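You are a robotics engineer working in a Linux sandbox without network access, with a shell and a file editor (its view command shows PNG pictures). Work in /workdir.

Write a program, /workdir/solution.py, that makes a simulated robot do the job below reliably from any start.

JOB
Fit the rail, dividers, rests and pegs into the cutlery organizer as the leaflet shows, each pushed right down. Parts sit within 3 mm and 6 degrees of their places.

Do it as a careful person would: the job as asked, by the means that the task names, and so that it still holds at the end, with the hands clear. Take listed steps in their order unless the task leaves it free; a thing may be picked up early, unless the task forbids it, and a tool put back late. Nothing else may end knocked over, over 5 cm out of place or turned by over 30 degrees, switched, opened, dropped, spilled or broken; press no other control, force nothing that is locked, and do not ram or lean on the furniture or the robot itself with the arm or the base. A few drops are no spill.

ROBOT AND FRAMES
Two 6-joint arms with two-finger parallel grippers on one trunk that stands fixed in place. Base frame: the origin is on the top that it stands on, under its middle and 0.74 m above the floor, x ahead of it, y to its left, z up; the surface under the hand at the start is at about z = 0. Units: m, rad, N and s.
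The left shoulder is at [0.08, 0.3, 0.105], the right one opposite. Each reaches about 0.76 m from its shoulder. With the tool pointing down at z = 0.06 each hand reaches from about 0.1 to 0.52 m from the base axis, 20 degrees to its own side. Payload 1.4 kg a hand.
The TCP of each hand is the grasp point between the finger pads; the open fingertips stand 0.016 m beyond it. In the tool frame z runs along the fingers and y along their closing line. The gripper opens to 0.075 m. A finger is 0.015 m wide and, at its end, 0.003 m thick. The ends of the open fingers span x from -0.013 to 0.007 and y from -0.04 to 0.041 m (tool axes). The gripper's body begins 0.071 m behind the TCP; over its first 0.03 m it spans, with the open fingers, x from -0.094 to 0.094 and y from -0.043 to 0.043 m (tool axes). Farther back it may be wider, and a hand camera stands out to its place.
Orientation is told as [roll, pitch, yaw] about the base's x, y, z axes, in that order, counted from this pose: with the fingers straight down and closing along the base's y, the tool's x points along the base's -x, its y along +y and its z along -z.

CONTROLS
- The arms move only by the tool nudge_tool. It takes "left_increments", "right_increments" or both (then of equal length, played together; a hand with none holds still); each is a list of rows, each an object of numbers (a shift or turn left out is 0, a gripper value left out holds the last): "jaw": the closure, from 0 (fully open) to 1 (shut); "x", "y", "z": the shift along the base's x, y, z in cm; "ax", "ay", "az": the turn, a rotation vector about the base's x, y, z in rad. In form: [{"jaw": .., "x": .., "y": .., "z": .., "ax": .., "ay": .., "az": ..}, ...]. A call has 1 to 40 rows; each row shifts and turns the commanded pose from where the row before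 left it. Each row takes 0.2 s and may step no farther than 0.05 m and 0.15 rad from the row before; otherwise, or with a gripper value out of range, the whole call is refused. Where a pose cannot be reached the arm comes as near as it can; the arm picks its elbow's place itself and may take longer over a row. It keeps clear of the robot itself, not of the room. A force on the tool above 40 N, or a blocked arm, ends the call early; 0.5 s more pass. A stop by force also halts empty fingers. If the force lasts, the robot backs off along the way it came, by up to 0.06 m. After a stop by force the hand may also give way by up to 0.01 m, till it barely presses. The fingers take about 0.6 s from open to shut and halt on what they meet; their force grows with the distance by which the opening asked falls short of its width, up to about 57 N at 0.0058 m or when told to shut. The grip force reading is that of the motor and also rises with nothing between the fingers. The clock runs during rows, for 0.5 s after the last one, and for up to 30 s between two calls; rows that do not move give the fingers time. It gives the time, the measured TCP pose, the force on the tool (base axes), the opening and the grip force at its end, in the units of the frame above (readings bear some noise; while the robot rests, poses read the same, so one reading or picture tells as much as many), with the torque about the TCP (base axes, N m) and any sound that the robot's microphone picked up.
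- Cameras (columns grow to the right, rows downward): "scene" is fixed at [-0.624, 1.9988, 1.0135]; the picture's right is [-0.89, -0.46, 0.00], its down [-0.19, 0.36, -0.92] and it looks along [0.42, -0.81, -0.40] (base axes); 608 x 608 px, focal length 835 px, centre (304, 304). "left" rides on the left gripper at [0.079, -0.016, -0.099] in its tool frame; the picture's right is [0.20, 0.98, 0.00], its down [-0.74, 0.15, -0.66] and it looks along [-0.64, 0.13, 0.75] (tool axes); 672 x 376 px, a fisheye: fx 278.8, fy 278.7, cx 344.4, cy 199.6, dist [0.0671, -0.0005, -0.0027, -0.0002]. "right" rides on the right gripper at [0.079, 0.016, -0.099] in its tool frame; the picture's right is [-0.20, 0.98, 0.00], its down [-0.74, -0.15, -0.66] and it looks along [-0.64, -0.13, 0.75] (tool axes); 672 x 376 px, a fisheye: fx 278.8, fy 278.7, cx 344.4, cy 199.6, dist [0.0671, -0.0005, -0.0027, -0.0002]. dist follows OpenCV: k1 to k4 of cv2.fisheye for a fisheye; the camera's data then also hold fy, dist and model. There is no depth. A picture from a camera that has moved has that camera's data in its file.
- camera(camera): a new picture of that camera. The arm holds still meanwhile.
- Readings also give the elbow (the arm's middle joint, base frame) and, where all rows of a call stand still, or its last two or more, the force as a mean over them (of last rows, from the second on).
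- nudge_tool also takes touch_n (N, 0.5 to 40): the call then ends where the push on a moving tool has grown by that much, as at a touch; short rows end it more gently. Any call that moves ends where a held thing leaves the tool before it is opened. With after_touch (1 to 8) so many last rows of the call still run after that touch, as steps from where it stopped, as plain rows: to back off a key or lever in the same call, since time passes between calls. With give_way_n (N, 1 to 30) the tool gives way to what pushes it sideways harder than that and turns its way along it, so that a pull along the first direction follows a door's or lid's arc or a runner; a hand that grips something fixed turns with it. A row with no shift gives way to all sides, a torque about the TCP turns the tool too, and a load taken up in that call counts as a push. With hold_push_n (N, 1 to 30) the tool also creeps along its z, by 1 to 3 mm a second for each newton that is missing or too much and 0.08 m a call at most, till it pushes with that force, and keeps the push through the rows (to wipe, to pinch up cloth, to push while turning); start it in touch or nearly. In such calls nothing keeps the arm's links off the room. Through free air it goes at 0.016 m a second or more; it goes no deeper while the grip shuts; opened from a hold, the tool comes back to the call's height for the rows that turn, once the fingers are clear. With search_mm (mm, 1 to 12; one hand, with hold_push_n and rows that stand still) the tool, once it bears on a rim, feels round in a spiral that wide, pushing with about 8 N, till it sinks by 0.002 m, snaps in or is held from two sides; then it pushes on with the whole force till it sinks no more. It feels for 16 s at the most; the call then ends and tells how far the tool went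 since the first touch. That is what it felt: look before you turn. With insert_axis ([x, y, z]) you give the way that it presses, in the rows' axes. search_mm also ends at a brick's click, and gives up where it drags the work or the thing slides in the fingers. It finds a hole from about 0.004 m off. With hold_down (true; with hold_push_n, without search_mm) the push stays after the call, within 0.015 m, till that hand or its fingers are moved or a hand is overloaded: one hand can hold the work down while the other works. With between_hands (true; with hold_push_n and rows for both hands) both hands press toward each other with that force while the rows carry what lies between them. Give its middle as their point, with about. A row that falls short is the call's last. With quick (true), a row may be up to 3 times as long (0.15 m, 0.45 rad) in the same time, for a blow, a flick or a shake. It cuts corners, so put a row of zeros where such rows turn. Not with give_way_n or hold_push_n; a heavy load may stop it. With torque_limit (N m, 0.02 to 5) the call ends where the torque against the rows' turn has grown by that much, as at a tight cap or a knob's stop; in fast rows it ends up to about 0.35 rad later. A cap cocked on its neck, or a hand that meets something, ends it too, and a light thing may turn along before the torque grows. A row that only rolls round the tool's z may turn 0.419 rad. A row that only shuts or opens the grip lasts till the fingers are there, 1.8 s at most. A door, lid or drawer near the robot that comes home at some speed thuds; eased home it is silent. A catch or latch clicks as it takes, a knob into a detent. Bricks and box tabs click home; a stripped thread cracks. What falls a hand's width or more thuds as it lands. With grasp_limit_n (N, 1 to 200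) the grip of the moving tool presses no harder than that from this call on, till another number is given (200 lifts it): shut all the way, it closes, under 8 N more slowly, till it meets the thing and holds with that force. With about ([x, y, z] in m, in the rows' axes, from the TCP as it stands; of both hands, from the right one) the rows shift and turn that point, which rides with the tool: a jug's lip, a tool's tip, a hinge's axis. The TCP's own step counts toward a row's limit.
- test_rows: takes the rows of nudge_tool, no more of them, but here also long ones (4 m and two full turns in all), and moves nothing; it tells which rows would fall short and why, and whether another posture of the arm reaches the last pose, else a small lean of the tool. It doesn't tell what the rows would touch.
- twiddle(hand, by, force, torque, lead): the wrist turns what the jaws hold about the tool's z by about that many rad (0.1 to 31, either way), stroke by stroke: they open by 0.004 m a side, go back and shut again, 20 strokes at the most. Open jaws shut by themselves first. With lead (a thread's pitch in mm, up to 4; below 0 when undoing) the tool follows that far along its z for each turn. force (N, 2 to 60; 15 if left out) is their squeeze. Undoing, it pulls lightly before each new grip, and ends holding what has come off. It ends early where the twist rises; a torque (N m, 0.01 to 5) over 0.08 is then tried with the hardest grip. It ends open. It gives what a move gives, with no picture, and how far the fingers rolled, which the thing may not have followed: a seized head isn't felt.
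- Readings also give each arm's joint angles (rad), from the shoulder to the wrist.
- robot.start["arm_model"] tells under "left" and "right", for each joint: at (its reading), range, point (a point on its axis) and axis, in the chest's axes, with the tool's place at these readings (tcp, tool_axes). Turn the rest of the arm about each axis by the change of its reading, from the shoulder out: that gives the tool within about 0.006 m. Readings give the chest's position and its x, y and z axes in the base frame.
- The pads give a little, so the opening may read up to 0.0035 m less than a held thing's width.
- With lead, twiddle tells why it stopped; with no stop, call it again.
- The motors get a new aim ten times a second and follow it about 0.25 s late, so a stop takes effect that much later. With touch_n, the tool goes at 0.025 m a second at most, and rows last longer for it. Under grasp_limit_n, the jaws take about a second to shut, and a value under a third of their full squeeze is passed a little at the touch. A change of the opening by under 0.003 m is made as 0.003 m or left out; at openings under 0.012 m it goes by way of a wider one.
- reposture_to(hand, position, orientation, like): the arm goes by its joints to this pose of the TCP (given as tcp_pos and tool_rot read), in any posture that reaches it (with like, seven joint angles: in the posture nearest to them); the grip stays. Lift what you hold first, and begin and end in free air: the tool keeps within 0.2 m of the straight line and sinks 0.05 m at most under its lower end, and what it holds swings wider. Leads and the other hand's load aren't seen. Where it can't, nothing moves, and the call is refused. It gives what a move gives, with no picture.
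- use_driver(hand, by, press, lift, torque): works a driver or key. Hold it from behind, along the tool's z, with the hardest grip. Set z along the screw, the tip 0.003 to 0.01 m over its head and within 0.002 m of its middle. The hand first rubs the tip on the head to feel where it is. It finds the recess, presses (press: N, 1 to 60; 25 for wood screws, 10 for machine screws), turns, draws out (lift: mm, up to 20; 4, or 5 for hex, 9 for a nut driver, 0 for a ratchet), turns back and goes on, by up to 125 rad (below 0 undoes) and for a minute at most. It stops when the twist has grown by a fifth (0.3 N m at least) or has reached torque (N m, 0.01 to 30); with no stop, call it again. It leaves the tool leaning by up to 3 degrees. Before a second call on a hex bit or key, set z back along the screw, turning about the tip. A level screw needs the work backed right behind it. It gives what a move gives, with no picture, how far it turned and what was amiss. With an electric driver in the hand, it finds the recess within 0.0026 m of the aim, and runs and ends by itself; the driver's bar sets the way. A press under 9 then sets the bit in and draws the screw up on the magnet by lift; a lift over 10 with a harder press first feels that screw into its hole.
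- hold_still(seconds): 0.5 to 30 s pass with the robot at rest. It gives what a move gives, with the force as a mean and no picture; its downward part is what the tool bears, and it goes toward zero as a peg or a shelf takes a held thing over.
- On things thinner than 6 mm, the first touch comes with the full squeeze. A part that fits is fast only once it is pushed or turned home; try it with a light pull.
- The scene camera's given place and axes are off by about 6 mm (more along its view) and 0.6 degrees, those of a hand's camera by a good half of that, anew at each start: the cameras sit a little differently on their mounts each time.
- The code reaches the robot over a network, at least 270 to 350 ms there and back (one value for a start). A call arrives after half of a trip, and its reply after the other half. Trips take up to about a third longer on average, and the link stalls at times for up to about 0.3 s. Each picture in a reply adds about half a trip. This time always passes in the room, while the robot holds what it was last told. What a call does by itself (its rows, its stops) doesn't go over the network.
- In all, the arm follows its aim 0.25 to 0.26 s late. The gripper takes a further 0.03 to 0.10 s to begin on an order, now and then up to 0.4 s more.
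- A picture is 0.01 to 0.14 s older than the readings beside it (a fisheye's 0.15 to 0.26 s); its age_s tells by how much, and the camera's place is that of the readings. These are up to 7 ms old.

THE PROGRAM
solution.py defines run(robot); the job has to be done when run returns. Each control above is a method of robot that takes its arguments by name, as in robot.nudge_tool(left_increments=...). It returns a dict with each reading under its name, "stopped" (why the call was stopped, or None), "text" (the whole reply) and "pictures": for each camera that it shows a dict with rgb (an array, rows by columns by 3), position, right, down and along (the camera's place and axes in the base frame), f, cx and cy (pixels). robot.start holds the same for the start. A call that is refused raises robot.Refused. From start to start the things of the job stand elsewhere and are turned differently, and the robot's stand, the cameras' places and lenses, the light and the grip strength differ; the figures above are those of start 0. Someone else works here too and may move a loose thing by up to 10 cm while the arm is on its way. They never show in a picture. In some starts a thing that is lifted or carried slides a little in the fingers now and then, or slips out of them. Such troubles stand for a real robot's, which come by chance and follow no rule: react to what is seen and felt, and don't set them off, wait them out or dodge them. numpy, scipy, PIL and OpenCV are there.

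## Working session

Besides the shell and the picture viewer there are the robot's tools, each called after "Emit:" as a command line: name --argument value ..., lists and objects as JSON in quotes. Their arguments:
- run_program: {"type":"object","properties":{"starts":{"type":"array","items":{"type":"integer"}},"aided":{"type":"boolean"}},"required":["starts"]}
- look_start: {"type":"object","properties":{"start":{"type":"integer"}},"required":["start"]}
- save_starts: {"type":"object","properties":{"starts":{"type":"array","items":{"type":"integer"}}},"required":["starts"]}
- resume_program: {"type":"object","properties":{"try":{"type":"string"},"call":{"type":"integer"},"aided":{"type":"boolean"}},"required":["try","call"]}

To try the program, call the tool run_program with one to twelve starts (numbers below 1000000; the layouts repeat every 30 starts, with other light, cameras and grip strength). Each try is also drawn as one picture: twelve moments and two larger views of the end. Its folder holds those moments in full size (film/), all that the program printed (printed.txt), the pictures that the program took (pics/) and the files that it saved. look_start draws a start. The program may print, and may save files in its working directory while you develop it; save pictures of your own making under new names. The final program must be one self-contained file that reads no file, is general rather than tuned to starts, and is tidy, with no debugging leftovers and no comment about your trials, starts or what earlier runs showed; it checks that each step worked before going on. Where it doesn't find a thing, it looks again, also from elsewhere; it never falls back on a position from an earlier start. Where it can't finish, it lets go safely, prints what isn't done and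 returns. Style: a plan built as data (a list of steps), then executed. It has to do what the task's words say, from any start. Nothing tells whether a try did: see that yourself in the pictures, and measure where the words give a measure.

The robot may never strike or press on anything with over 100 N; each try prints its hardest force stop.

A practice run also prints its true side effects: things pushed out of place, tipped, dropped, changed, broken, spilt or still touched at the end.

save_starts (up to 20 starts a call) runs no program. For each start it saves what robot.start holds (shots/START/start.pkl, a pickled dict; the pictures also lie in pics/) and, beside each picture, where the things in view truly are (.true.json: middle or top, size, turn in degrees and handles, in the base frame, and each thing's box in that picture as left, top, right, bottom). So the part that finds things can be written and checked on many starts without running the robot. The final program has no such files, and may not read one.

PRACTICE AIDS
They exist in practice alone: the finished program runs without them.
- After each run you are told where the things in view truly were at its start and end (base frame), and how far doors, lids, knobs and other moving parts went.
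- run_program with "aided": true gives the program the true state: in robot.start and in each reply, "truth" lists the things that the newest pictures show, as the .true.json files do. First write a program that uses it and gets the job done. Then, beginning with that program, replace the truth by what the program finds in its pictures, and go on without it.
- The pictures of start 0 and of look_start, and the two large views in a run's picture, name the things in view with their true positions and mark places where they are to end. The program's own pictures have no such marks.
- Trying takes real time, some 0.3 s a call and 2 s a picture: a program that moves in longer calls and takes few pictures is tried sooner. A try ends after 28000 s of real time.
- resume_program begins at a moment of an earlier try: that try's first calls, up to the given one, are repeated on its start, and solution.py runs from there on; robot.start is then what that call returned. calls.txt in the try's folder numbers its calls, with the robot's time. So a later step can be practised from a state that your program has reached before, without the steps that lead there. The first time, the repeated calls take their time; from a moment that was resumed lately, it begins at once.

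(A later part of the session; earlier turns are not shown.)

Emit:
run_program --starts '[123,124,125,126,127,128,129,130,131,132,133,134]' --aided true

```text
start 123: the program ran to its end; ended at 1476 s after 628 calls; force stops 0; side effects: none; picture: runs/043_start123/film.png
truly, at the start (base frame, m): cutlery organizer middle [0.304, -0.179, 0.03], turned -87.0 degrees; cross rail middle [0.36, 0.18, 0.028], turned 0.0 degrees; long divider middle [0.305, 0.14, 0.028], turned 0.0 degrees; long divider middle [0.305, 0.1, 0.028], turned 0.0 degrees; long divider middle [0.305, 0.06, 0.028], turned 0.0 degrees; short divider middle [0.393, -0.485, 0.028], turned 0.0 degrees; short divider middle [0.393, -0.555, 0.028], turned 0.0 degrees; dish peg middle [0.26, -0.465, 0.043], turned -90.0 degrees; dish peg middle [0.26, -0.52, 0.043], turned -90.0 degrees; dish peg middle [0.26, -0.575, 0.043], turned -90.0 degrees; dish peg middle [0.315, -0.465, 0.043], turned -90.0 degrees; dish peg middle [0.315, -0.52, 0.043], turned -90.0 degrees; dish peg middle [0.315, -0.575, 0.043], turned -90.0 degrees; cutlery rest middle [0.135, -0.419, 0.02], turned -154.0 degrees; cutlery rest middle [0.106, -0.615, 0.02], turned -155.0 degrees; cutlery rest middle [0.196, -0.674, 0.02], turned 17.0 degrees
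truly, at the end (base frame, m): cutlery organizer middle [0.304, -0.179, 0.03], turned -87.0 degrees; cross rail middle [0.366, -0.175, 0.037], turned -87.0 degrees; long divider middle [0.304, -0.172, 0.037], turned 3.0 degrees; long divider middle [0.301, -0.114, 0.037], turned 3.0 degrees; long divider middle [0.297, -0.057, 0.037], turned 3.0 degrees; short divider middle [0.394, -0.229, 0.037], turned 4.0 degrees; short divider middle [0.398, -0.292, 0.037], turned 3.0 degrees; dish peg middle [0.346, -0.287, 0.043], turned 4.0 degrees; dish peg middle [0.261, -0.336, 0.043], turned -131.0 degrees; dish peg middle [0.297, -0.201, 0.043], turned 79.0 degrees; dish peg middle [0.343, -0.243, 0.043], turned -56.0 degrees; dish peg middle [0.253, -0.204, 0.043], turned 19.0 degrees; dish peg middle [0.305, -0.333, 0.043], turned 64.0 degrees; cutlery rest middle [0.312, -0.143, 0.025], turned 93.0 degrees; cutlery rest middle [0.305, -0.026, 0.025], turned 94.0 degrees; cutlery rest middle [0.309, -0.086, 0.025], turned 93.0 degrees
All parts are fitted.
JUDGE OK [1.6 1. ]
cpu 80 pictures 137 troubles 0 vetoes 0 jams 1

start 124: the program ran to its end; ended at 1714 s after 682 calls; force stops 0; side effects: none; picture: runs/043_start124/film.png
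truly, at the start (base frame, m): cutlery organizer middle [0.326, -0.191, 0.03], turned 82.0 degrees; cross rail middle [0.36, 0.18, 0.028], turned 0.0 degrees; long divider middle [0.305, 0.14, 0.028], turned 0.0 degrees; long divider middle [0.305, 0.1, 0.028], turned 0.0 degrees; long divider middle [0.305, 0.06, 0.028], turned 0.0 degrees; short divider middle [0.393, -0.485, 0.028], turned 0.0 degrees; short divider middle [0.393, -0.555, 0.028], turned 0.0 degrees; dish peg middle [0.26, -0.465, 0.043], turned -90.0 degrees; dish peg middle [0.26, -0.52, 0.043], turned -90.0 degrees; dish peg middle [0.26, -0.575, 0.043], turned -90.0 degrees; dish peg middle [0.315, -0.465, 0.043], turned -90.0 degrees; dish peg middle [0.315, -0.52, 0.043], turned -90.0 degrees; dish peg middle [0.315, -0.575, 0.043], turned -90.0 degrees; cutlery rest middle [0.152, -0.457, 0.02], turned 63.0 degrees; cutlery rest middle [0.016, -0.426, 0.02], turned -123.0 degrees; cutlery rest middle [0.016, -0.561, 0.02], turned -34.0 degrees
truly, at the end (base frame, m): cutlery organizer middle [0.326, -0.191, 0.03], turned 82.0 degrees; cross rail middle [0.265, -0.183, 0.037], turned 82.0 degrees; long divider middle [0.325, -0.196, 0.037], turned 172.0 degrees; long divider middle [0.309, -0.311, 0.037], turned 172.0 degrees; long divider middle [0.317, -0.254, 0.037], turned 172.0 degrees; short divider middle [0.247, -0.123, 0.037], turned 172.0 degrees; short divider middle [0.256, -0.062, 0.037], turned 172.0 degrees; dish peg middle [0.306, -0.077, 0.043], turned -7.0 degrees; dish peg middle [0.399, -0.045, 0.043], turned 38.0 degrees; dish peg middle [0.337, -0.17, 0.043], turned 67.0 degrees; dish peg middle [0.299, -0.12, 0.043], turned -68.0 degrees; dish peg middle [0.38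, -0.176, 0.043], turned 7.0 degrees; dish peg middle [0.355, -0.039, 0.043], turned 68.0 degrees; cutlery rest middle [0.295, -0.34, 0.025], turned -98.0 degrees
All parts are fitted.
JUDGE OK [1.1 1. ]
cpu 89 pictures 150 troubles 0 vetoes 0 jams 0

start 125: the program ran to its end; ended at 1621 s after 678 calls; force stops 0; side effects: none; picture: runs/043_start125/film.png
truly, at the start (base frame, m): cutlery organizer middle [0.333, -0.186, 0.03], turned -92.0 degrees; cross rail middle [0.36, 0.18, 0.028], turned 0.0 degrees; long divider middle [0.305, 0.14, 0.028], turned 0.0 degrees; long divider middle [0.305, 0.1, 0.028], turned 0.0 degrees; long divider middle [0.305, 0.06, 0.028], turned 0.0 degrees; short divider middle [0.393, -0.485, 0.028], turned 0.0 degrees; short divider middle [0.393, -0.555, 0.028], turned 0.0 degrees; dish peg middle [0.26, -0.465, 0.043], turned -90.0 degrees; dish peg middle [0.26, -0.52, 0.043], turned -90.0 degrees; dish peg middle [0.26, -0.575, 0.043], turned -90.0 degrees; dish peg middle [0.315, -0.465, 0.043], turned -90.0 degrees; dish peg middle [0.315, -0.52, 0.043], turned -90.0 degrees; dish peg middle [0.315, -0.575, 0.043], turned -90.0 degrees; cutlery rest middle [0.14, -0.436, 0.009], turned 87.0 degrees; cutlery rest middle [0.037, -0.468, 0.02], turned 150.0 degrees; cutlery rest middle [0.058, -0.542, 0.02], turned -48.0 degrees
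truly, at the end (base frame, m): cutlery organizer middle [0.333, -0.186, 0.03], turned -92.0 degrees; cross rail middle [0.395, -0.188, 0.037], turned -92.0 degrees; long divider middle [0.333, -0.18, 0.037], turned -2.0 degrees; long divider middle [0.335, -0.122, 0.037], turned -2.0 degrees; long divider middle [0.337, -0.064, 0.037], turned -2.0 degrees; short divider middle [0.417, -0.245, 0.037], turned -2.0 degrees; short divider middle [0.416, -0.308, 0.037], turned -2.0 degrees; dish peg middle [0.365, -0.298, 0.043], turned -2.0 degrees; dish peg middle [0.274, -0.339, 0.043], turned -137.0 degrees; dish peg middle [0.324, -0.208, 0.043], turned 74.0 degrees; dish peg middle [0.366, -0.254, 0.043], turned -62.0 degrees; dish peg middle [0.28, -0.206, 0.043], turned 12.0 degrees; dish peg middle [0.319, -0.34, 0.043], turned 59.0 degrees; cutlery rest middle [0.344, -0.151, 0.025], turned 88.0 degrees; cutlery rest middle [0.346, -0.093, 0.025], turned -92.0 degrees; cutlery rest middle [0.348, -0.034, 0.025], turned 88.0 degrees
All parts are fitted.
JUDGE OK [1.5 0. ]
cpu 101 pictures 149 troubles 1 vetoes 12 jams 1

start 126: the program ran to its end; ended at 1658 s after 688 calls; force stops 0; side effects: none; picture: runs/043_start126/film.png
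truly, at the start (base frame, m): cutlery organizer middle [0.331, 0.26, 0.03], turned -91.0 degrees; cross rail middle [0.36, 0.63, 0.028], turned 0.0 degrees; long divider middle [0.307, 0.589, 0.028], turned 0.0 degrees; long divider middle [0.305, 0.55, 0.028], turned 0.0 degrees; long divider middle [0.305, 0.51, 0.028], turned 0.0 degrees; short divider middle [0.393, -0.035, 0.028], turned 0.0 degrees; short divider middle [0.393, -0.105, 0.028], turned 0.0 degrees; dish peg middle [0.26, -0.015, 0.043], turned -90.0 degrees; dish peg middle [0.26, -0.07, 0.043], turned -90.0 degrees; dish peg middle [0.26, -0.125, 0.043], turned -90.0 degrees; dish peg middle [0.315, -0.015, 0.043], turned -90.0 degrees; dish peg middle [0.315, -0.07, 0.043], turned -90.0 degrees; dish peg middle [0.315, -0.125, 0.043], turned -90.0 degrees; cutlery rest middle [0.135, 0.015, 0.02], turned 87.0 degrees; cutlery rest middle [0.095, -0.087, 0.02], turned 114.0 degrees; cutlery rest middle [0.139, -0.198, 0.02], turned -149.0 degrees
truly, at the end (base frame, m): cutlery organizer middle [0.331, 0.26, 0.03], turned -91.0 degrees; cross rail middle [0.393, 0.259, 0.037], turned -91.0 degrees; long divider middle [0.332, 0.265, 0.037], turned -1.0 degrees; long divider middle [0.333, 0.324, 0.037], turned -1.0 degrees; long divider middle [0.334, 0.382, 0.037], turned -1.0 degrees; short divider middle [0.418, 0.203, 0.037], turned -1.0 degrees; short divider middle [0.416, 0.141, 0.037], turned 0.0 degrees; dish peg middle [0.366, 0.193, 0.043], turned 0.0 degrees; dish peg middle [0.322, 0.238, 0.043], turned -90.0 degrees; dish peg middle [0.278, 0.238, 0.043], turned -91.0 degrees; dish peg middle [0.364, 0.148, 0.043], turned 0.0 degrees; dish peg middle [0.32, 0.106, 0.043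], turned -105.0 degrees; dish peg middle [0.276, 0.107, 0.043], turned -46.0 degrees; cutlery rest middle [0.343, 0.412, 0.025], turned -91.0 degrees; cutlery rest middle [0.343, 0.353, 0.025], turned -91.0 degrees; cutlery rest middle [0.342, 0.295, 0.025], turned -91.0 degrees
All parts are fitted.
JUDGE OK [1.3 1. ]
cpu 87 pictures 150 troubles 0 vetoes 0 jams 0

start 127: the program ran to its end; ended at 1596 s after 669 calls; force stops 0; side effects: none; picture: runs/043_start127/film.png
truly, at the start (base frame, m): cutlery organizer middle [0.322, 0.32, 0.03], turned -81.0 degrees; cross rail middle [0.36, 0.68, 0.028], turned 0.0 degrees; long divider middle [0.305, 0.64, 0.028], turned 0.0 degrees; long divider middle [0.305, 0.6, 0.028], turned 0.0 degrees; long divider middle [0.305, 0.56, 0.028], turned 0.0 degrees; short divider middle [0.393, 0.015, 0.028], turned 0.0 degrees; short divider middle [0.393, -0.055, 0.028], turned 0.0 degrees; dish peg middle [0.26, 0.035, 0.043], turned -90.0 degrees; dish peg middle [0.26, -0.02, 0.043], turned -90.0 degrees; dish peg middle [0.26, -0.075, 0.043], turned -90.0 degrees; dish peg middle [0.315, 0.035, 0.043], turned -90.0 degrees; dish peg middle [0.315, -0.02, 0.043], turned -90.0 degrees; dish peg middle [0.315, -0.075, 0.043], turned -90.0 degrees; cutlery rest middle [0.154, 0.051, 0.02], turned 58.0 degrees; cutlery rest middle [0.2, -0.02, 0.025], turned -90.0 degrees; cutlery rest middle [0.268, -0.166, 0.02], turned 57.0 degrees
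truly, at the end (base frame, m): cutlery organizer middle [0.322, 0.32, 0.03], turned -81.0 degrees; cross rail middle [0.383, 0.329, 0.037], turned -81.0 degrees; long divider middle [0.321, 0.325, 0.037], turned 9.0 degrees; long divider middle [0.312, 0.383, 0.037], turned 9.0 degrees; long divider middle [0.303, 0.441, 0.037], turned 9.0 degrees; short divider middle [0.417, 0.278, 0.037], turned 9.0 degrees; short divider middle [0.427, 0.216, 0.037], turned 9.0 degrees; dish peg middle [0.368, 0.259, 0.043], turned 10.0 degrees; dish peg middle [0.317, 0.296, 0.043], turned -81.0 degrees; dish peg middle [0.274, 0.289, 0.043], turned -80.0 degrees; dish peg middle [0.374, 0.216, 0.043], turned 9.0 degrees; dish peg middle [0.338, 0.165, 0.043], turned -81.0 degrees; dish peg middle [0.295, 0.159, 0.043], turned -111.0 degrees; cutlery rest middle [0.317, 0.413, 0.025], turned -81.0 degrees; cutlery rest middle [0.307, 0.471, 0.025], turned 99.0 degrees; cutlery rest middle [0.326, 0.356, 0.025], turned -81.0 degrees
All parts are fitted.
JUDGE OK [1.6 0. ]
cpu 81 pictures 141 troubles 0 vetoes 0 jams 0

start 128: the program ran to its end; ended at 1547 s after 633 calls; force stops 0; side effects: none; picture: runs/043_start128/film.png
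truly, at the start (base frame, m): cutlery organizer middle [0.281, 0.112, 0.03], turned -99.0 degrees; cross rail middle [0.36, 0.48, 0.028], turned 0.0 degrees; long divider middle [0.305, 0.44, 0.028], turned 0.0 degrees; long divider middle [0.305, 0.4, 0.028], turned 0.0 degrees; long divider middle [0.305, 0.36, 0.028], turned 0.0 degrees; short divider middle [0.393, -0.185, 0.028], turned 0.0 degrees; short divider middle [0.393, -0.255, 0.028], turned 0.0 degrees; dish peg middle [0.26, -0.165, 0.043], turned -90.0 degrees; dish peg middle [0.26, -0.22, 0.043], turned -90.0 degrees; dish peg middle [0.26, -0.275, 0.043], turned -90.0 degrees; dish peg middle [0.315, -0.165, 0.043], turned -90.0 degrees; dish peg middle [0.315, -0.22, 0.043], turned -90.0 degrees; dish peg middle [0.315, -0.275, 0.043], turned -90.0 degrees; cutlery rest middle [0.12, -0.149, 0.02], turned -106.0 degrees; cutlery rest middle [0.2, -0.22, 0.025], turned -90.0 degrees; cutlery rest middle [0.299, -0.36, 0.02], turned -143.0 degrees
truly, at the end (base frame, m): cutlery organizer middle [0.281, 0.112, 0.03], turned -99.0 degrees; cross rail middle [0.342, 0.102, 0.037], turned -99.0 degrees; long divider middle [0.299, 0.233, 0.037], turned -9.0 degrees; long divider middle [0.29, 0.175, 0.037], turned -9.0 degrees; long divider middle [0.282, 0.118, 0.037], turned -9.0 degrees; short divider middle [0.349, -0.018, 0.037], turned -9.0 degrees; short divider middle [0.359, 0.044, 0.037], turned -8.0 degrees; dish peg middle [0.249, -0.039, 0.043], turned -84.0 degrees; dish peg middle [0.225, 0.098, 0.043], turned -84.0 degrees; dish peg middle [0.205, -0.032, 0.043], turned -9.0 degrees; dish peg middle [0.268, 0.091, 0.043], turned -9.0 degrees; dish peg middle [0.299, -0.002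, 0.043], turned -113.0 degrees; dish peg middle [0.306, 0.041, 0.043], turned -98.0 degrees; cutlery rest middle [0.295, 0.145, 0.025], turned -97.0 degrees; cutlery rest middle [0.314, 0.261, 0.025], turned -98.0 degrees; cutlery rest middle [0.305, 0.203, 0.025], turned -99.0 degrees
All parts are fitted.
JUDGE OK [1.4 2. ]
cpu 80 pictures 134 troubles 0 vetoes 0 jams 1

start 129: the program ran to its end; ended at 1566 s after 642 calls; force stops 0; side effects: none; picture: runs/043_start129/film.png
truly, at the start (base frame, m): cutlery organizer middle [0.279, 0.29, 0.03], turned -95.0 degrees; cross rail middle [0.36, 0.68, 0.028], turned 0.0 degrees; long divider middle [0.305, 0.64, 0.028], turned 0.0 degrees; long divider middle [0.305, 0.6, 0.028], turned 0.0 degrees; long divider middle [0.305, 0.56, 0.028], turned 0.0 degrees; short divider middle [0.393, 0.015, 0.028], turned 0.0 degrees; short divider middle [0.393, -0.055, 0.028], turned 0.0 degrees; dish peg middle [0.26, 0.035, 0.043], turned -90.0 degrees; dish peg middle [0.26, -0.02, 0.043], turned -90.0 degrees; dish peg middle [0.26, -0.075, 0.043], turned -90.0 degrees; dish peg middle [0.315, 0.035, 0.043], turned -90.0 degrees; dish peg middle [0.315, -0.02, 0.043], turned -90.0 degrees; dish peg middle [0.315, -0.075, 0.043], turned -90.0 degrees; cutlery rest middle [0.2, 0.04, 0.025], turned -90.0 degrees; cutlery rest middle [0.093, -0.027, 0.02], turned 159.0 degrees; cutlery rest middle [0.202, -0.169, 0.02], turned -28.0 degrees
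truly, at the end (base frame, m): cutlery organizer middle [0.279, 0.29, 0.03], turned -95.0 degrees; cross rail middle [0.341, 0.285, 0.037], turned -95.0 degrees; long divider middle [0.28, 0.296, 0.037], turned -4.0 degrees; long divider middle [0.284, 0.354, 0.037], turned -4.0 degrees; long divider middle [0.289, 0.412, 0.037], turned -5.0 degrees; short divider middle [0.361, 0.227, 0.037], turned -5.0 degrees; short divider middle [0.357, 0.165, 0.037], turned -5.0 degrees; dish peg middle [0.309, 0.221, 0.043], turned -4.0 degrees; dish peg middle [0.268, 0.268, 0.043], turned -94.0 degrees; dish peg middle [0.225, 0.272, 0.043], turned -95.0 degrees; dish peg middle [0.306, 0.178, 0.043], turned -4.0 degrees; dish peg middle [0.258, 0.137, 0.043], turned -94.0 degrees; dish peg middle [0.214, 0.14, 0.043], turned -125.0 degrees; cutlery rest middle [0.301, 0.442, 0.025], turned 85.0 degrees; cutlery rest middle [0.292, 0.324, 0.025], turned -95.0 degrees; cutlery rest middle [0.296, 0.382, 0.025], turned 85.0 degrees
All parts are fitted.
JUDGE OK [1.7 1. ]
cpu 80 pictures 141 troubles 0 vetoes 0 jams 2

start 130: the program ran to its end; ended at 2015 s after 797 calls; force stops 0; side effects: none; picture: runs/043_start130/film.png
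truly, at the start (base frame, m): cutlery organizer middle [0.309, 0.089, 0.03], turned 76.0 degrees; cross rail middle [0.36, 0.48, 0.028], turned 0.0 degrees; long divider middle [0.305, 0.44, 0.028], turned 0.0 degrees; long divider middle [0.305, 0.4, 0.028], turned 0.0 degrees; long divider middle [0.305, 0.36, 0.028], turned 0.0 degrees; short divider middle [0.393, -0.185, 0.028], turned 0.0 degrees; short divider middle [0.393, -0.255, 0.028], turned 0.0 degrees; dish peg middle [0.26, -0.165, 0.043], turned -90.0 degrees; dish peg middle [0.26, -0.22, 0.043], turned -90.0 degrees; dish peg middle [0.26, -0.275, 0.043], turned -90.0 degrees; dish peg middle [0.315, -0.165, 0.043], turned -90.0 degrees; dish peg middle [0.315, -0.22, 0.043], turned -90.0 degrees; dish peg middle [0.315, -0.275, 0.043], turned -90.0 degrees; cutlery rest middle [0.013, -0.12, 0.02], turned 58.0 degrees; cutlery rest middle [0.2, -0.22, 0.025], turned -90.0 degrees; cutlery rest middle [0.273, -0.368, 0.02], turned 46.0 degrees
truly, at the end (base frame, m): cutlery organizer middle [0.309, 0.089, 0.03], turned 76.0 degrees; cross rail middle [0.249, 0.104, 0.037], turned 76.0 degrees; long divider middle [0.279, -0.029, 0.037], turned 166.0 degrees; long divider middle [0.292, 0.026, 0.037], turned 166.0 degrees; long divider middle [0.308, 0.083, 0.037], turned 166.0 degrees; short divider middle [0.238, 0.165, 0.037], turned 165.0 degrees; short divider middle [0.253, 0.224, 0.037], turned 165.0 degrees; dish peg middle [0.291, 0.162, 0.043], turned -14.0 degrees; dish peg middle [0.356, 0.236, 0.043], turned -89.0 degrees; dish peg middle [0.399, 0.226, 0.043], turned -28.0 degrees; dish peg middle [0.302, 0.204, 0.043], turned -60.0 degrees; dish peg middle [0.365, 0.098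, 0.043], turned -59.0 degrees; dish peg middle [0.323, 0.109, 0.043], turned -44.0 degrees; cutlery rest middle [0.291, 0.058, 0.025], turned 75.0 degrees; cutlery rest middle [0.261, -0.057, 0.025], turned -105.0 degrees; cutlery rest middle [0.276, 0.001, 0.025], turned 75.0 degrees
All parts are fitted.
JUDGE OK [1.8 1. ]
cpu 101 pictures 164 troubles 0 vetoes 0 jams 1

start 131: the program ran to its end; ended at 1917 s after 779 calls; force stops 0; side effects: none; picture: runs/043_start131/film.png
truly, at the start (base frame, m): cutlery organizer middle [0.275, 0.243, 0.03], turned -91.0 degrees; cross rail middle [0.31, 0.63, 0.028], turned 0.0 degrees; long divider middle [0.255, 0.59, 0.028], turned 0.0 degrees; long divider middle [0.255, 0.55, 0.028], turned 0.0 degrees; long divider middle [0.255, 0.51, 0.028], turned 0.0 degrees; short divider middle [0.343, -0.035, 0.028], turned 0.0 degrees; short divider middle [0.343, -0.105, 0.028], turned 0.0 degrees; dish peg middle [0.21, -0.015, 0.043], turned -90.0 degrees; dish peg middle [0.21, -0.07, 0.043], turned -90.0 degrees; dish peg middle [0.21, -0.125, 0.043], turned -90.0 degrees; dish peg middle [0.265, -0.015, 0.043], turned -90.0 degrees; dish peg middle [0.265, -0.07, 0.043], turned -90.0 degrees; dish peg middle [0.265, -0.125, 0.043], turned -90.0 degrees; cutlery rest middle [-0.033, 0.113, 0.02], turned 119.0 degrees; cutlery rest middle [0.097, -0.018, 0.009], turned -97.0 degrees; leaflet middle [0.55, 0.29, 0.133], turned -89.0 degrees
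truly, at the end (base frame, m): cutlery organizer middle [0.275, 0.243, 0.03], turned -91.0 degrees; cross rail middle [0.338, 0.241, 0.037], turned -91.0 degrees; long divider middle [0.276, 0.248, 0.037], turned -1.0 degrees; long divider middle [0.277, 0.306, 0.037], turned -1.0 degrees; long divider middle [0.278, 0.365, 0.037], turned -1.0 degrees; short divider middle [0.361, 0.185, 0.037], turned -1.0 degrees; short divider middle [0.36, 0.122, 0.037], turned -1.0 degrees; dish peg middle [0.31, 0.175, 0.043], turned -1.0 degrees; dish peg middle [0.267, 0.22, 0.043], turned -91.0 degrees; dish peg middle [0.222, 0.221, 0.043], turned -90.0 degrees; dish peg middle [0.309, 0.131, 0.043], turned -1.0 degrees; dish peg middle [0.264, 0.089, 0.043], turned -77.0 degrees; dish peg middle [0.22, 0.09, 0.043], turned -47.0 degrees; cutlery rest middle [0.289, 0.395, 0.025], turned -91.0 degrees; cutlery rest middle [0.286, 0.277, 0.025], turned 88.0 degrees; cutlery rest middle [0.288, 0.335, 0.025], turned -91.0 degrees
All parts are fitted.
JUDGE OK [1.6 1. ]
cpu 127 pictures 169 troubles 2 vetoes 12 jams 0

start 132: the program ran to its end; ended at 1948 s after 790 calls; force stops 0; side effects: none; picture: runs/043_start132/film.png
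truly, at the start (base frame, m): cutlery organizer middle [0.316, 0.219, 0.03], turned -85.0 degrees; cross rail middle [0.36, 0.58, 0.028], turned 0.0 degrees; long divider middle [0.305, 0.54, 0.028], turned 0.0 degrees; long divider middle [0.305, 0.5, 0.028], turned 0.0 degrees; long divider middle [0.305, 0.46, 0.028], turned 0.0 degrees; short divider middle [0.393, -0.085, 0.028], turned 0.0 degrees; short divider middle [0.393, -0.155, 0.028], turned 0.0 degrees; dish peg middle [0.26, -0.065, 0.043], turned -90.0 degrees; dish peg middle [0.26, -0.12, 0.043], turned -90.0 degrees; dish peg middle [0.26, -0.175, 0.043], turned -90.0 degrees; dish peg middle [0.315, -0.065, 0.043], turned -90.0 degrees; dish peg middle [0.315, -0.12, 0.043], turned -90.0 degrees; dish peg middle [0.315, -0.175, 0.043], turned -90.0 degrees; cutlery rest middle [0.196, -0.004, 0.009], turned -20.0 degrees; cutlery rest middle [0.163, -0.103, 0.02], turned 83.0 degrees; cutlery rest middle [0.277, -0.266, 0.02], turned 160.0 degrees
truly, at the end (base frame, m): cutlery organizer middle [0.316, 0.219, 0.03], turned -85.0 degrees; cross rail middle [0.379, 0.224, 0.037], turned -85.0 degrees; long divider middle [0.317, 0.225, 0.037], turned 5.0 degrees; long divider middle [0.312, 0.283, 0.037], turned 5.0 degrees; long divider middle [0.307, 0.34, 0.037], turned 5.0 degrees; short divider middle [0.408, 0.17, 0.037], turned 4.0 degrees; short divider middle [0.414, 0.108, 0.037], turned 5.0 degrees; dish peg middle [0.357, 0.156, 0.043], turned 5.0 degrees; dish peg middle [0.31, 0.196, 0.043], turned -99.0 degrees; dish peg middle [0.32, 0.065, 0.043], turned -11.0 degrees; dish peg middle [0.361, 0.112, 0.043], turned -9.0 degrees; dish peg middle [0.266, 0.192, 0.043],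 turned -100.0 degrees; dish peg middle [0.276, 0.061, 0.043], turned -26.0 degrees; cutlery rest middle [0.324, 0.254, 0.025], turned -86.0 degrees; cutlery rest middle [0.315, 0.372, 0.025], turned -87.0 degrees; cutlery rest middle [0.319, 0.312, 0.025], turned -86.0 degrees
All parts are fitted.
JUDGE OK [2.3 2. ]
cpu 108 pictures 165 troubles 0 vetoes 0 jams 1

start 133: the program ran to its end; ended at 1907 s after 786 calls; force stops 0; side effects: none; picture: runs/043_start133/film.png
truly, at the start (base frame, m): cutlery organizer middle [0.307, 0.194, 0.03], turned -85.0 degrees; cross rail middle [0.36, 0.58, 0.028], turned 0.0 degrees; long divider middle [0.305, 0.54, 0.028], turned 0.0 degrees; long divider middle [0.305, 0.5, 0.028], turned 0.0 degrees; long divider middle [0.305, 0.46, 0.028], turned 0.0 degrees; short divider middle [0.393, -0.085, 0.028], turned 0.0 degrees; short divider middle [0.393, -0.155, 0.028], turned 0.0 degrees; dish peg middle [0.26, -0.065, 0.043], turned -90.0 degrees; dish peg middle [0.26, -0.12, 0.043], turned -90.0 degrees; dish peg middle [0.26, -0.175, 0.043], turned -90.0 degrees; dish peg middle [0.315, -0.065, 0.043], turned -90.0 degrees; dish peg middle [0.315, -0.12, 0.043], turned -90.0 degrees; dish peg middle [0.315, -0.175, 0.043], turned -90.0 degrees; cutlery rest middle [0.071, 0.058, 0.02], turned -13.0 degrees; cutlery rest middle [0.2, -0.12, 0.025], turned -90.0 degrees; cutlery rest middle [0.244, -0.235, 0.02], turned -117.0 degrees
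truly, at the end (base frame, m): cutlery organizer middle [0.307, 0.194, 0.03], turned -85.0 degrees; cross rail middle [0.369, 0.198, 0.037], turned -85.0 degrees; long divider middle [0.307, 0.2, 0.037], turned 5.0 degrees; long divider middle [0.302, 0.257, 0.037], turned 4.0 degrees; long divider middle [0.297, 0.316, 0.037], turned 5.0 degrees; short divider middle [0.404, 0.083, 0.037], turned 5.0 degrees; short divider middle [0.399, 0.145, 0.037], turned 5.0 degrees; dish peg middle [0.347, 0.13, 0.043], turned 4.0 degrees; dish peg middle [0.301, 0.17, 0.043], turned -99.0 degrees; dish peg middle [0.257, 0.167, 0.043], turned -85.0 degrees; dish peg middle [0.351, 0.086, 0.043], turned -9.0 degrees; dish peg middle [0.311, 0.039, 0.043], turned -72.0 degrees; dish peg middle [0.267, 0.036, 0.043], turned -26.0 degrees; cutlery rest middle [0.31, 0.287, 0.025], turned -86.0 degrees; cutlery rest middle [0.305, 0.346, 0.025], turned 95.0 degrees; cutlery rest middle [0.314, 0.229, 0.025], turned -86.0 degrees
All parts are fitted.
JUDGE OK [1.5 1. ]
cpu 99 pictures 169 troubles 1 vetoes 0 jams 6

start 134: the program ran to its end; ended at 1821 s after 732 calls; force stops 0; side effects: none; picture: runs/043_start134/film.png
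truly, at the start (base frame, m): cutlery organizer middle [0.271, -0.185, 0.03], turned -93.0 degrees; cross rail middle [0.36, 0.18, 0.028], turned 0.0 degrees; long divider middle [0.305, 0.14, 0.028], turned 0.0 degrees; long divider middle [0.305, 0.1, 0.028], turned 0.0 degrees; long divider middle [0.305, 0.06, 0.028], turned 0.0 degrees; short divider middle [0.393, -0.485, 0.028], turned 0.0 degrees; short divider middle [0.393, -0.555, 0.028], turned 0.0 degrees; dish peg middle [0.26, -0.465, 0.043], turned -90.0 degrees; dish peg middle [0.26, -0.52, 0.043], turned -90.0 degrees; dish peg middle [0.26, -0.575, 0.043], turned -90.0 degrees; dish peg middle [0.315, -0.465, 0.043], turned -90.0 degrees; dish peg middle [0.315, -0.52, 0.043], turned -90.0 degrees; dish peg middle [0.315, -0.575, 0.043], turned -90.0 degrees; cutlery rest middle [0.068, -0.422, 0.02], turned 7.0 degrees; cutlery rest middle [0.052, -0.565, 0.02], turned 105.0 degrees; cutlery rest middle [0.269, -0.667, 0.02], turned -124.0 degrees
truly, at the end (base frame, m): cutlery organizer middle [0.271, -0.185, 0.03], turned -93.0 degrees; cross rail middle [0.334, -0.189, 0.037], turned -93.0 degrees; long divider middle [0.279, -0.064, 0.037], turned -3.0 degrees; long divider middle [0.272, -0.18, 0.037], turned -3.0 degrees; long divider middle [0.276, -0.121, 0.037], turned -3.0 degrees; short divider middle [0.355, -0.247, 0.037], turned -4.0 degrees; short divider middle [0.352, -0.308, 0.037], turned -3.0 degrees; dish peg middle [0.3, -0.298, 0.043], turned -3.0 degrees; dish peg middle [0.21, -0.336, 0.043], turned -123.0 degrees; dish peg middle [0.262, -0.207, 0.043], turned 73.0 degrees; dish peg middle [0.303, -0.254, 0.043], turned -65.0 degrees; dish peg middle [0.217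, -0.205, 0.043], turned 11.0 degrees; dish peg middle [0.254, -0.339, 0.043], turned 57.0 degrees; cutlery rest middle [0.283, -0.151, 0.025], turned 86.0 degrees; cutlery rest middle [0.29, -0.034, 0.025], turned -93.0 degrees; cutlery rest middle [0.287, -0.093, 0.025], turned 86.0 degrees
All parts are fitted.
JUDGE OK [1.8 1. ]
cpu 99 pictures 161 troubles 2 vetoes 0 jams 0
```

```bash
cd /workdir; for s in 125 131 133 134; do echo "## $s"; grep -E "=====|TROUBLE raised|STOP|VETO|FEEL|examine ->|JAM" runs/043_start$s/trace.txt | cut -c1-170 | awk '/=====/{h=$0;next}{if(h){print h;h=""};print}' | uniq -c | head -30; done
```

```text
## 125
      1 [29 t82 p8] fit =========== cross rail
      1 [41 t103 p12] examine -> True None [ 145.5 -436.     8.8] tilt 91
      1 [47 t112 p14] examine -> True None [  31.4 -468.7   10. ] tilt 0
      1 [56 t126 p17] examine -> True None [  53.4 -542.6   10. ] tilt 0
      1 [80 t185 p23] jammed JAM
      1 [405 t948 p83] fit =========== rest 3
      1 [406 t948 p83] VETO right [-1.8 -0.4  1.1 -0.5  0.8  1.9] right hand would fall short: row 29 (row 29: the arm would meet the robot's body; short by 0.017 m and 0.0 rad; 
      1 [407 t948 p83] VETO right [-1.8 -0.4  1.1 -0.5  0.8  1.9] right hand would fall short: row 33 (row 33: the arm would meet the robot's body; short by 0.018 m and 0.0 rad; 
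      1 [408 t948 p83] VETO right [-1.8 -0.4  1.1 -0.5  0.8  1.9] right hand would fall short: row 32 (row 32: the arm would meet the robot's body; short by 0.018 m and 0.0 rad; 
      1 [409 t948 p83] VETO right [-1.8 -0.4  1.1 -0.5  0.8  1.9] right hand would fall short: row 30 (row 30: the arm would meet the robot's body; short by 0.018 m and 0.0 rad; 
      1 [410 t948 p83] VETO right [-1.8 -0.4  1.1 -0.5  0.8  1.9] right hand would fall short: row 28 (row 28: the arm would meet the robot's body; short by 0.017 m and 0.0 rad; 
      1 [411 t948 p83] VETO right [-1.8 -0.4  1.1 -0.5  0.8  1.9] right hand would fall short: row 29 (row 29: the arm would meet the robot's body; short by 0.017 m and 0.0 rad; 
      1 [412 t948 p83] VETO right [-1.8 -0.4  1.1 -0.5  0.8  1.9] right hand would fall short: row 29 (row 29: the arm would meet the robot's body; short by 0.017 m and 0.0 rad; 
      1 [413 t948 p83] VETO right [-1.8 -0.4  1.1 -0.5  0.8  1.9] right hand would fall short: row 29 (row 29: the arm would meet the robot's body; short by 0.017 m and 0.0 rad; 
      1 [414 t948 p83] VETO right [-1.8 -0.4  1.1 -0.5  0.8  1.9] right hand would fall short: row 28 (row 28: the arm would meet the robot's body; short by 0.017 m and 0.0 rad; 
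      1 [415 t948 p83] VETO right [-1.8 -0.4  1.1 -0.5  0.8  1.9] right hand would fall short: row 30 (row 30: the arm would meet the robot's body; short by 0.018 m and 0.0 rad; 
      1 [416 t948 p83] VETO right [-1.8 -0.4  1.1 -0.5  0.8  1.9] right hand would fall short: row 33 (row 33: the arm would meet the robot's body; short by 0.018 m and 0.0 rad; 
      1 [417 t948 p83] VETO right [-1.8 -0.4  1.1 -0.5  0.8  1.9] right hand would fall short: row 32 (row 32: the arm would meet the robot's body; short by 0.018 m and 0.0 rad; 
      1 [417 t948 p83] TROUBLE raised no free way for the right arm
## 131
      1 [27 t80 p8] fit =========== cross rail
      1 [36 t100 p11] examine -> True None [128.2 -19.2   9. ] tilt 90
      1 [39 t110 p12] examine -> False None [  152.2   -71.1 -1000. ] tilt 0
      1 [45 t122 p14] examine -> True None [-14.5 110.7  10.1] tilt 0
      1 [54 t141 p17] examine -> True None [ 90.1 -85.1  10.4] tilt 91
      1 [473 t1146 p100] fit =========== rest 3
      1 [479 t1166 p101] STOP/SOUND None ["right hand out of reach, approached as far as the arm can: row 5 (row 5: the arm would meet the robot's body; short by 0.006 m and 0.03
      1 [479 t1166 p101] TROUBLE raised the right arm was stopped: out of reach
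      1 [480 t1166 p101] VETO right [ 1.5  0.2  0.4 -0.7  0.  -0.1] right hand would fall short: row 5 (row 5: the arm would meet the robot's body; short by 0.042 m and 0.0 rad; 
      1 [481 t1166 p101] VETO right [ 1.5  0.2  0.4 -0.7  0.  -0.1] right hand would fall short: row 6 (row 6: the arm would meet the robot's body; short by 0.041 m and 0.0 rad; 
      1 [482 t1166 p101] VETO right [ 1.5  0.2  0.4 -0.7  0.  -0.1] right hand would fall short: row 6 (row 6: the arm would meet the robot's body; short by 0.041 m and 0.0 rad; 
      1 [483 t1166 p101] VETO right [ 1.5  0.2  0.4 -0.7  0.  -0.1] right hand would fall short: row 6 (row 6: the arm would meet the robot's body; short by 0.041 m and 0.0 rad; 
      1 [484 t1166 p101] VETO right [ 1.5  0.2  0.4 -0.7  0.  -0.1] right hand would fall short: row 5 (row 5: the arm would meet the robot's body; short by 0.042 m and 0.0 rad; 
      1 [485 t1166 p101] VETO right [ 1.5  0.2  0.4 -0.7  0.  -0.1] right hand would fall short: row 7 (row 7: the arm would meet the robot's body; short by 0.041 m and 0.0 rad; 
      1 [486 t1166 p101] VETO right [ 1.5  0.2  0.4 -0.7  0.  -0.1] right hand would fall short: row 6 (row 6: the arm would meet the robot's body; short by 0.041 m and 0.0 rad; 
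      1 [487 t1166 p101] VETO right [ 1.5  0.2  0.4 -0.7  0.  -0.1] right hand would fall short: row 7 (row 7: the arm would meet the robot's body; short by 0.041 m and 0.0 rad; 
      1 [488 t1166 p101] VETO right [ 1.5  0.2  0.4 -0.7  0.  -0.1] right hand would fall short: row 5 (row 5: the arm would meet the robot's body; short by 0.042 m and 0.0 rad; 
      1 [489 t1166 p101] VETO right [ 1.5  0.2  0.4 -0.7  0.  -0.1] right hand would fall short: row 1, 2, 3, 6 (row 1: the arm would meet the robot's body; short by 0.011 m and 
      1 [490 t1166 p101] VETO right [ 1.5  0.2  0.4 -0.7  0.  -0.1] right hand would fall short: row 6 (row 6: the arm would meet the robot's body; short by 0.041 m and 0.0 rad; 
      1 [491 t1166 p101] VETO right [ 1.5  0.2  0.4 -0.7  0.  -0.1] right hand would fall short: row 1, 2, 3, 4, 5, 6, 8 (row 1: the arm would meet the robot's body; short by 0.0
      1 [491 t1166 p101] TROUBLE raised no free way for the right arm
## 133
      1 [31 t102 p8] fit =========== cross rail
      1 [40 t118 p11] examine -> True board [ 198.8 -125.    15.6] tilt 0
      1 [49 t138 p14] examine -> True None [ 240.6 -240.7   10.1] tilt 1
      1 [58 t156 p17] examine -> True None [73.9 53.8 10. ] tilt 0
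      1 [368 t886 p76] fit =========== rest 1
      1 [411 t992 p84] TROUBLE raised the rest isn't where it was
      1 [414 t998 p85] fit =========== rest 2
      1 [452 t1095 p92] FEEL -2.2
      1 [459 t1108 p94] jammed JAM
      1 [466 t1122 p96] jammed JAM
      1 [473 t1136 p98] jammed JAM
      1 [480 t1150 p100] jammed JAM
      1 [500 t1199 p103] jammed JAM
      1 [515 t1230 p106] fit =========== rest 3
      1 [578 t1388 p120] jammed JAM
      1 [586 t1404 p122] FEEL -1.6
## 134
      1 [30 t96 p8] fit =========== cross rail
      1 [39 t116 p11] examine -> True None [  61.8 -418.9   10. ] tilt 0
      1 [45 t130 p13] examine -> True None [ 260.1 -667.8   10. ] tilt 0
      1 [54 t144 p16] examine -> True None [  43.9 -564.9   10. ] tilt 0
      1 [315 t762 p65] fit =========== rest 1
      1 [351 t854 p72] FEEL -1.5
      1 [369 t894 p75] fit =========== rest 2
      1 [382 t930 p78] STOP/SOUND stopped in row 8 (right hand): the held thing left the tool; the commanded pose is now the measured one ["right joints allow a turn about the to
      1 [382 t930 p78] TROUBLE raised the right arm was stopped: stopped in row 8 (right hand): the held thing left the tool; the commanded pose is now the measured one
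      1 [382 t930 p78] TROUBLE raised the rest isn't where it was
      1 [394 t948 p81] examine -> True None [ 291.3 -700.     9. ] tilt 90
```

```bash
cd /workdir; cat dev/trace.py | sed -n 1,14p; sed -n 31,120p dev/trace.py | cut -c1-260
```

```text
# ---- development trace (not part of the final program)
import pickle, time, traceback
np.set_printoptions(precision=1,suppress=True,linewidth=200)
LOG=[]; MOVES=[]; STATE=dict(bench=None,calls=0,t=0,truth=None)
OUT=open('trace.txt','w')
def say(*a): print('[%d t%.0f p%d]'%(STATE['calls'],STATE['t'],len(LOG)-1),*a,flush=True,file=OUT)
class Spy:
    def __init__(s,r): s.r=r; s.start=r.start; s.Refused=r.Refused; STATE['truth']=r.start.get('truth')
    def __getattr__(s,n):
        f=getattr(s.r,n)
        def g(**k):
            STATE['calls']+=1; o=f(**k); STATE['text']=o.get('text',''); STATE['t']=o.get('time',STATE['t']); STATE['truth']=o.get('truth',STATE['truth'])
def accept(s,t,f,least):
    ok=_accept(s,t,f,least); d=twist(inverse(f.guess)@f.frame)
    say('   fit %s %.2f n%d c%.0f'%(t.name,f.support,f.count,f.cost),np.r_[d[3:]*1000,np.degrees(d[:3])],'WIDE' if np.ndim(f.upset) else '','' if ok else 'REJECT')
    f.view.entry.update(snap(s,f.view.hand)); return ok
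Bench.accept=accept
_play=Hand.play
def play(s,path=(),**k):
    before=s.joints
    try: _play(s,path,**k)
    finally: MOVES.append(dict(hand=s.name,before=before,path=np.array(path),aim=s.aim,joints=s.joints,force=s.force,opening=s.opening,call=STATE['calls'],load=s.load.name if s.load else None))
Hand.play=play
def traced(cls,name,fmt=lambda *a,**k:''):
    f=getattr(cls,name)
    def g(s,*a,**k):
        say(name,fmt(*a,**k))
        try: return f(s,*a,**k)
        except Trouble as e: say('TROUBLE in',name,e); raise
    setattr(cls,name,g)
traced(Bench,'find_fixture',lambda t,h:'%s %s'%(t.name,h[:2,3]*1000)); traced(Bench,'find_part',lambda t:'%s %s'%(t.name,t.frame[:3,3]*1000)); traced(Bench,'examine',lambda t,n:n*1000)
_fp=Bench.footprint
def fp(s,v,t):
    r=_fp(s,v,t); say('   footprint %s %.2f'%(t.name,r[0]),r[1][:2,3]*1000,'%.0f'%(yaw_of(r[1])/DEG)); return r
Bench.footprint=fp
def off(h,place): return (misfit(h.load,place.frame)@place.frame[:3,:3]*1000).ravel()
traced(Job,'fit',lambda st:'=========== '+st.name)
traced(Job,'pick',lambda l:'%s %s cost %.1f at %s tool %s tilt %.2f'%(l.part.name,l.hand.name,l.cost,l.part.frame[:3,3]*1000,l.grip.tool[:3,3]*1000,math.acos(-l.grip.tool[2,2])))
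traced(Job,'insert',lambda h,p:'%s %s'%(p.fixture.name if p.fixture else None,p.frame[:3,3]*1000))
def after(cls,name,fmt):
    f=getattr(cls,name)
    def g(s,*a,**k):
        r=f(s,*a,**k); say(name,fmt(s,r,*a,**k)); return r
    setattr(cls,name,g)
after(Job,'watch',lambda s,r,h,p:'%s F%s w%.1f'%(off(h,p),h.force,h.opening*1000))
after(Job,'thread',lambda s,r,h,p,se,g,b:'gate %.0f try %s read %s F%s lag %.0f %s'%(g*1000,se.offset*1000,off(h,p),h.force,h.lag()[1]*1000,'met %s %s'%(r[0].ravel()*1000,r[1]) if r else 'free'))
_feel=Bench.feel_load
def feel(h,e): say('FEEL %.1f'%(e*1000)); _feel(h,e)
Bench.feel_load=staticmethod(feel); traced(Bench,'find_load')
traced(Search,'jammed',lambda o,e:'JAM')
after(Job,'pick',lambda s,r,l:'done, slid %s w%.1f'%(twist(l.part.own@l.grip.tool)*[57,57,57,1000,1000,1000],l.hand.opening*1000))
after(Planner,'destination',lambda s,r,l:'%s %s'%(r.fixture.name if r.fixture else None,r.frame[:3,3]*1000))
after(Bench,'examine',lambda s,r,t,p:'-> %s %s %s tilt %.0f'%(r,t.parent and t.parent.name,t.frame[:3,3]*1000,math.acos(min(1,t.frame[2,2]))/DEG))
after(Job,'inspect',lambda s,r:[a.name for a,b in r]); traced(Job,'inspect'); traced(Job,'put'); traced(Bench,'find',lambda t,p:t.name); traced(Planner,'plan')
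_init=Trouble.__init__
def tinit(s,*a):
    Exception.__init__(s,*a); STATE['troubles']=STATE.get('troubles',0)+1; say('TROUBLE raised',*a)
    if STATE['troubles']>LIMIT: raise RuntimeError('development limit')
Trouble.__init__=tinit; LIMIT=14
_may=Hand.may_follow
def may(s,p):
    r=_may(s,p)
    if not r: say('VETO',s.name,p[-1],STATE['text'][:170])
    return r
Hand.may_follow=may
_glint=View.glint
def glint(s,f):
    r=_glint(s,f); say('   glint %.2f'%r,f[:3,3]*1000); s.entry.setdefault('glints',[]).append((f,s.hand.camera.frame,r)); return r
View.glint=glint
def dump():
    pickle.dump(LOG,open('log.pkl','wb')); pickle.dump(MOVES,open('moves.pkl','wb'))
    for t in STATE['bench'].things: say('END',t.name,(carry(t.frame,(t.shape.low+t.shape.high)/2)*1000),'yaw %.1f tilt %.1f'%(yaw_of(t.frame)/DEG,math.acos(min(1,t.frame[2,2]))/DEG))
    print('cpu %.0f'%time.process_time(),'pictures',len(LOG),'troubles',STATE.get('troubles',0),'vetoes',open('trace.txt').read().count('VETO'),'jams',open('trace.txt').read().count('JAM'))
_run=run
NAMES={RAIL:'cross rail',LONG_DIVIDER:'long divider',SHORT_DIVIDER:'short divider',PEG:'dish peg',REST:'cutlery rest'}
def judge(robot):
    T=robot.camera(camera='scene').get('truth')
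    if not T: return
    T=T+[u for e in LOG[-3:] for u in e['truth']]
    pickle.dump(T,open('end.pkl','wb'))
    t=[t for t in T if t['name']=='cutlery organizer'][0]; F=inverse(flat(*t['centre'][:2],t['yaw']*DEG)); bad=[]; worst=[0,0]
    for st in PLAN:
        C=[(norm(carry(F,u['centre'])[:2]*1000-(st.x,st.y)),u) for u in T if u['name']==NAMES[st.shape]]
        if not C: bad.append(st.name+'?'); continue
        d,u=min(C,key=lambda c:c[0]); a=0 if st.shape is PEG else abs((u['yaw']-t['yaw']-st.yaw+90)%180-90); z=u['centre'][2]*1000-{PEG:43,REST:25}.get(st.shape,37)
        if d>3 or a>5 or abs(z)>1.5: bad.append('%s(%.0f,%.0f,%.0f)'%(st.name,d,a,z))
        else: worst=np.maximum(worst,(d,a))
    print('JUDGE','OK' if not bad else 'BAD '+' '.join(bad[:4])+' n%d'%len(bad),worst)
def run(robot):
    try:
        try: _run(Spy(robot))
        finally: judge(robot)
    except Exception as e: say(traceback.format_exc()); print('CRASH',repr(e))
    finally: dump()
```

```bash
cd /workdir; awk -F'[][ ]' '$2>=395 && $2<=515' runs/043_start133/trace.txt | cut -c1-200 | grep -v "fit organizer" | head -80
```

```text
[397 t964 p81] thread gate 44 try [0. 0. 0.] read [-0.3 -0.9 14.8 -0.3 -1.1 14.7] F[1.8 0.5 0.1] lag -2 free
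[398 t964 p82] watch [-0.6 -1.3 14.7 -0.6 -1.5 14.7] F[1.8 0.5 0.1] w17.0
[406 t985 p82] thread gate 10 try [0. 0. 0.] read [-0.4  0.4 -0.3 -0.4  0.5 -0.3] F[2.2 0.2 8.5] lag 1 met [0.1 0.5 0.4 0.1 0.7 0.4] [0, 1]
[407 t985 p83] watch [ 0.2  0.3 -0.1  0.2  0.3  0. ] F[2.2 0.2 8.5] w17.0
[411 t992 p84]    fit rest 0.48 n151 c1 [ 0.1 -0.4 -0.  -0.   0.   0.9]  REJECT
[411 t992 p84] TROUBLE raised the rest isn't where it was
[411 t992 p84] TROUBLE in put the rest isn't where it was
[411 t992 p84] find rest
[414 t998 p85]    fit rest 0.63 n255 c1 [ 0.1  0.3  0.   0.  -0.   0.5]  
[414 t998 p85] fit =========== rest 2
[414 t998 p85] plan 
[414 t998 p85] pick rest left cost 10.7 at [74.2 55.1 10. ] tool [ 6. -0. 27.] tilt 0.10
[418 t1011 p86]    fit rest 0.77 n301 c3 [ 0.5  0.4 -0.1  0.   0.1  0. ]  
[422 t1020 p87]    fit rest 0.82 n145 c5 [-2.   0.1 -2.   0.3  0.7  0.1]  
[424 t1025 p88]    fit rest 0.81 n145 c1 [-0.1 -0.2 -0.1 -0.1  0.1  0.2]  
[424 t1025 p88] pick done, slid [ 0.2 -0.8 -0.2 -0.2  0.1  2. ] w17.4
[427 t1035 p88] put 
[427 t1035 p88] destination organizer [316.5 280.6  15. ]
[429 t1041 p88] insert organizer [316.5 280.6  15. ]
[430 t1041 p89]    fit rest 0.82 n145 c1 [ 0.  -0.1  0.  -0.1 -0.   0.1]  
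[430 t1041 p89] watch [-0.9 -0.5 84.  -0.9 -0.4 83.8] F[-2.3 -1.  -1.4] w17.4
[432 t1047 p90]    fit rest 0.82 n145 c1 [-0.  -0.1  0.1 -0.  -0.   0.1]  
[432 t1047 p90] watch [-0.   0.9 49.5 -0.   0.9 49.4] F[-1.6  0.5 -1.8] w17.4
[445 t1081 p90] thread gate 44 try [0. 0. 0.] read [ 0.5 -0.2 15.2  0.5  0.1 15.4] F[ 1.2 -0.3 -0.6] lag 5 free
[446 t1081 p91] watch [-0.1  0.8 14.6 -0.1  1.  14.8] F[ 1.2 -0.3 -0.6] w17.4
[451 t1095 p91] thread gate 10 try [0. 0. 0.] read [ 1.4 -0.   6.6  1.4  0.1  7. ] F[ 1.6 -2.7 14.3] lag 7 met [ 0.4 -0.   7.3  0.4  0.1  7.5] [0, 1]
[452 t1095 p92] watch [1.2 0.  7.4 1.2 0.2 7.8] F[ 1.6 -2.7 14.3] w17.4
[452 t1095 p92] FEEL -2.2
[454 t1098 p93] watch [ 1.4 -0.1 14.1  1.4  0.1 14.4] F[-0.2 -1.4 -1.9] w17.4
[458 t1108 p93] thread gate 10 try [0. 0. 0.] read [0.4 0.2 9.  0.4 0.3 9.2] F[-2.4  0.4 13. ] lag 4 met [ 0.1 -0.1 10.   0.1 -0.   9.9] [0, 1]
[459 t1108 p94] watch [ 0.2 -0.2  9.7  0.2 -0.1  9.9] F[-2.4  0.4 13. ] w17.4
[459 t1108 p94] jammed JAM
[461 t1111 p95] watch [ 0.7 -0.7 13.3  0.7 -0.4 13.5] F[-0.1 -0.7 -1.4] w17.4
[465 t1122 p95] thread gate 10 try [-0.3  0.2 -0. ] read [0.7 0.9 9.2 0.7 1.  9.5] F[ 1.  -1.5 10.9] lag 7 met [-0.1  1.2  9.4 -0.1  1.3  9.6] [0, 1]
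[466 t1122 p96] watch [0.6 0.8 9.7 0.6 0.9 9.9] F[ 1.  -1.5 10.9] w17.4
[466 t1122 p96] jammed JAM
[468 t1125 p97] watch [ 0.7 -0.1 12.9  0.7  0.1 13. ] F[ 0.7 -0.1 -3.2] w17.4
[472 t1136 p97] thread gate 10 try [-0.1 -0.7 -0. ] read [-0.1 -0.6  9.2 -0.1 -0.6  9.3] F[ 2.2 -1.1 11.2] lag 2 met [ 0.  -1.4 10.2  0.  -1.2 10.3] [0, 1]
[473 t1136 p98] watch [-0.1 -0.3  9.8 -0.1 -0.4  9.9] F[ 2.2 -1.1 11.2] w17.4
[473 t1136 p98] jammed JAM
[475 t1139 p99] watch [ 0.1  0.4 13.4  0.1  0.3 13.5] F[ 0.5  0.3 -2.2] w17.4
[479 t1150 p99] thread gate 10 try [-1.4 -0.1  0. ] read [0.2 1.2 9.3 0.2 1.5 9.7] F[ 1.  -1.3 13.3] lag 9 met [-0.8  1.8  9.5 -0.8  1.8  9.7] [0, 1]
[480 t1150 p100] watch [-0.6  1.9  9.6 -0.6  2.  10.1] F[ 1.  -1.3 13.3] w17.4
[480 t1150 p100] jammed JAM
[482 t1156 p101]    fit rest 0.70 n142 c7 [ 1.6  0.1 -0.4 -0.  -2.2  0. ]  
[482 t1156 p101] watch [ 1.3 -1.5 45.1  1.3 -1.2 47.2] F[ 1.  -0.3 -1.9] w17.4
[494 t1188 p101] thread gate 44 try [0. 0. 0.] read [-0.2  1.4 14.4 -0.2  1.6 14.4] F[-1.9  0.6 -0.4] lag 0 free
[495 t1188 p102] watch [-0.3  1.6 14.6 -0.3  1.8 14.6] F[-1.9  0.6 -0.4] w17.4
[499 t1199 p102] thread gate 10 try [ 1.4 -0.2  0. ] read [ 2.2 -0.3  8.5  2.2 -0.1  8.6] F[-0.6 -1.  10.3] lag 2 met [2.1 0.1 9.  2.1 0.3 9.1] [0, 1]
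[500 t1199 p103] watch [1.5 0.  9.4 1.5 0.2 9.5] F[-0.6 -1.  10.3] w17.4
[500 t1199 p103] jammed JAM
[502 t1202 p104] watch [ 1.7  0.7 13.   1.7  0.8 13.1] F[ 0.1 -0.8 -2.3] w17.4
[510 t1223 p104] thread gate 10 try [-1.4 -0.1  0. ] read [ 0.5 -0.5 -0.8  0.5 -0.1 -0.6] F[-2.  -2.  12.9] lag 4 met [-0.2 -0.1 -0.1 -0.2  0.   0.2] [0, 1]
[511 t1223 p105] watch [-0.  -0.4 -0.1 -0.  -0.   0.1] F[-2.  -2.  12.9] w17.4
[515 t1230 p106]    fit rest 0.62 n165 c0 [ 0.2  0.1 -0.  -0.   0.  -0.1]  
[515 t1230 p106] fit =========== rest 3
[515 t1230 p106] plan 
[515 t1230 p106] pick rest right cost 16.6 at [ 242.7 -240.9   10.1] tool [ 0.  0. 27.] tilt 0.30
```

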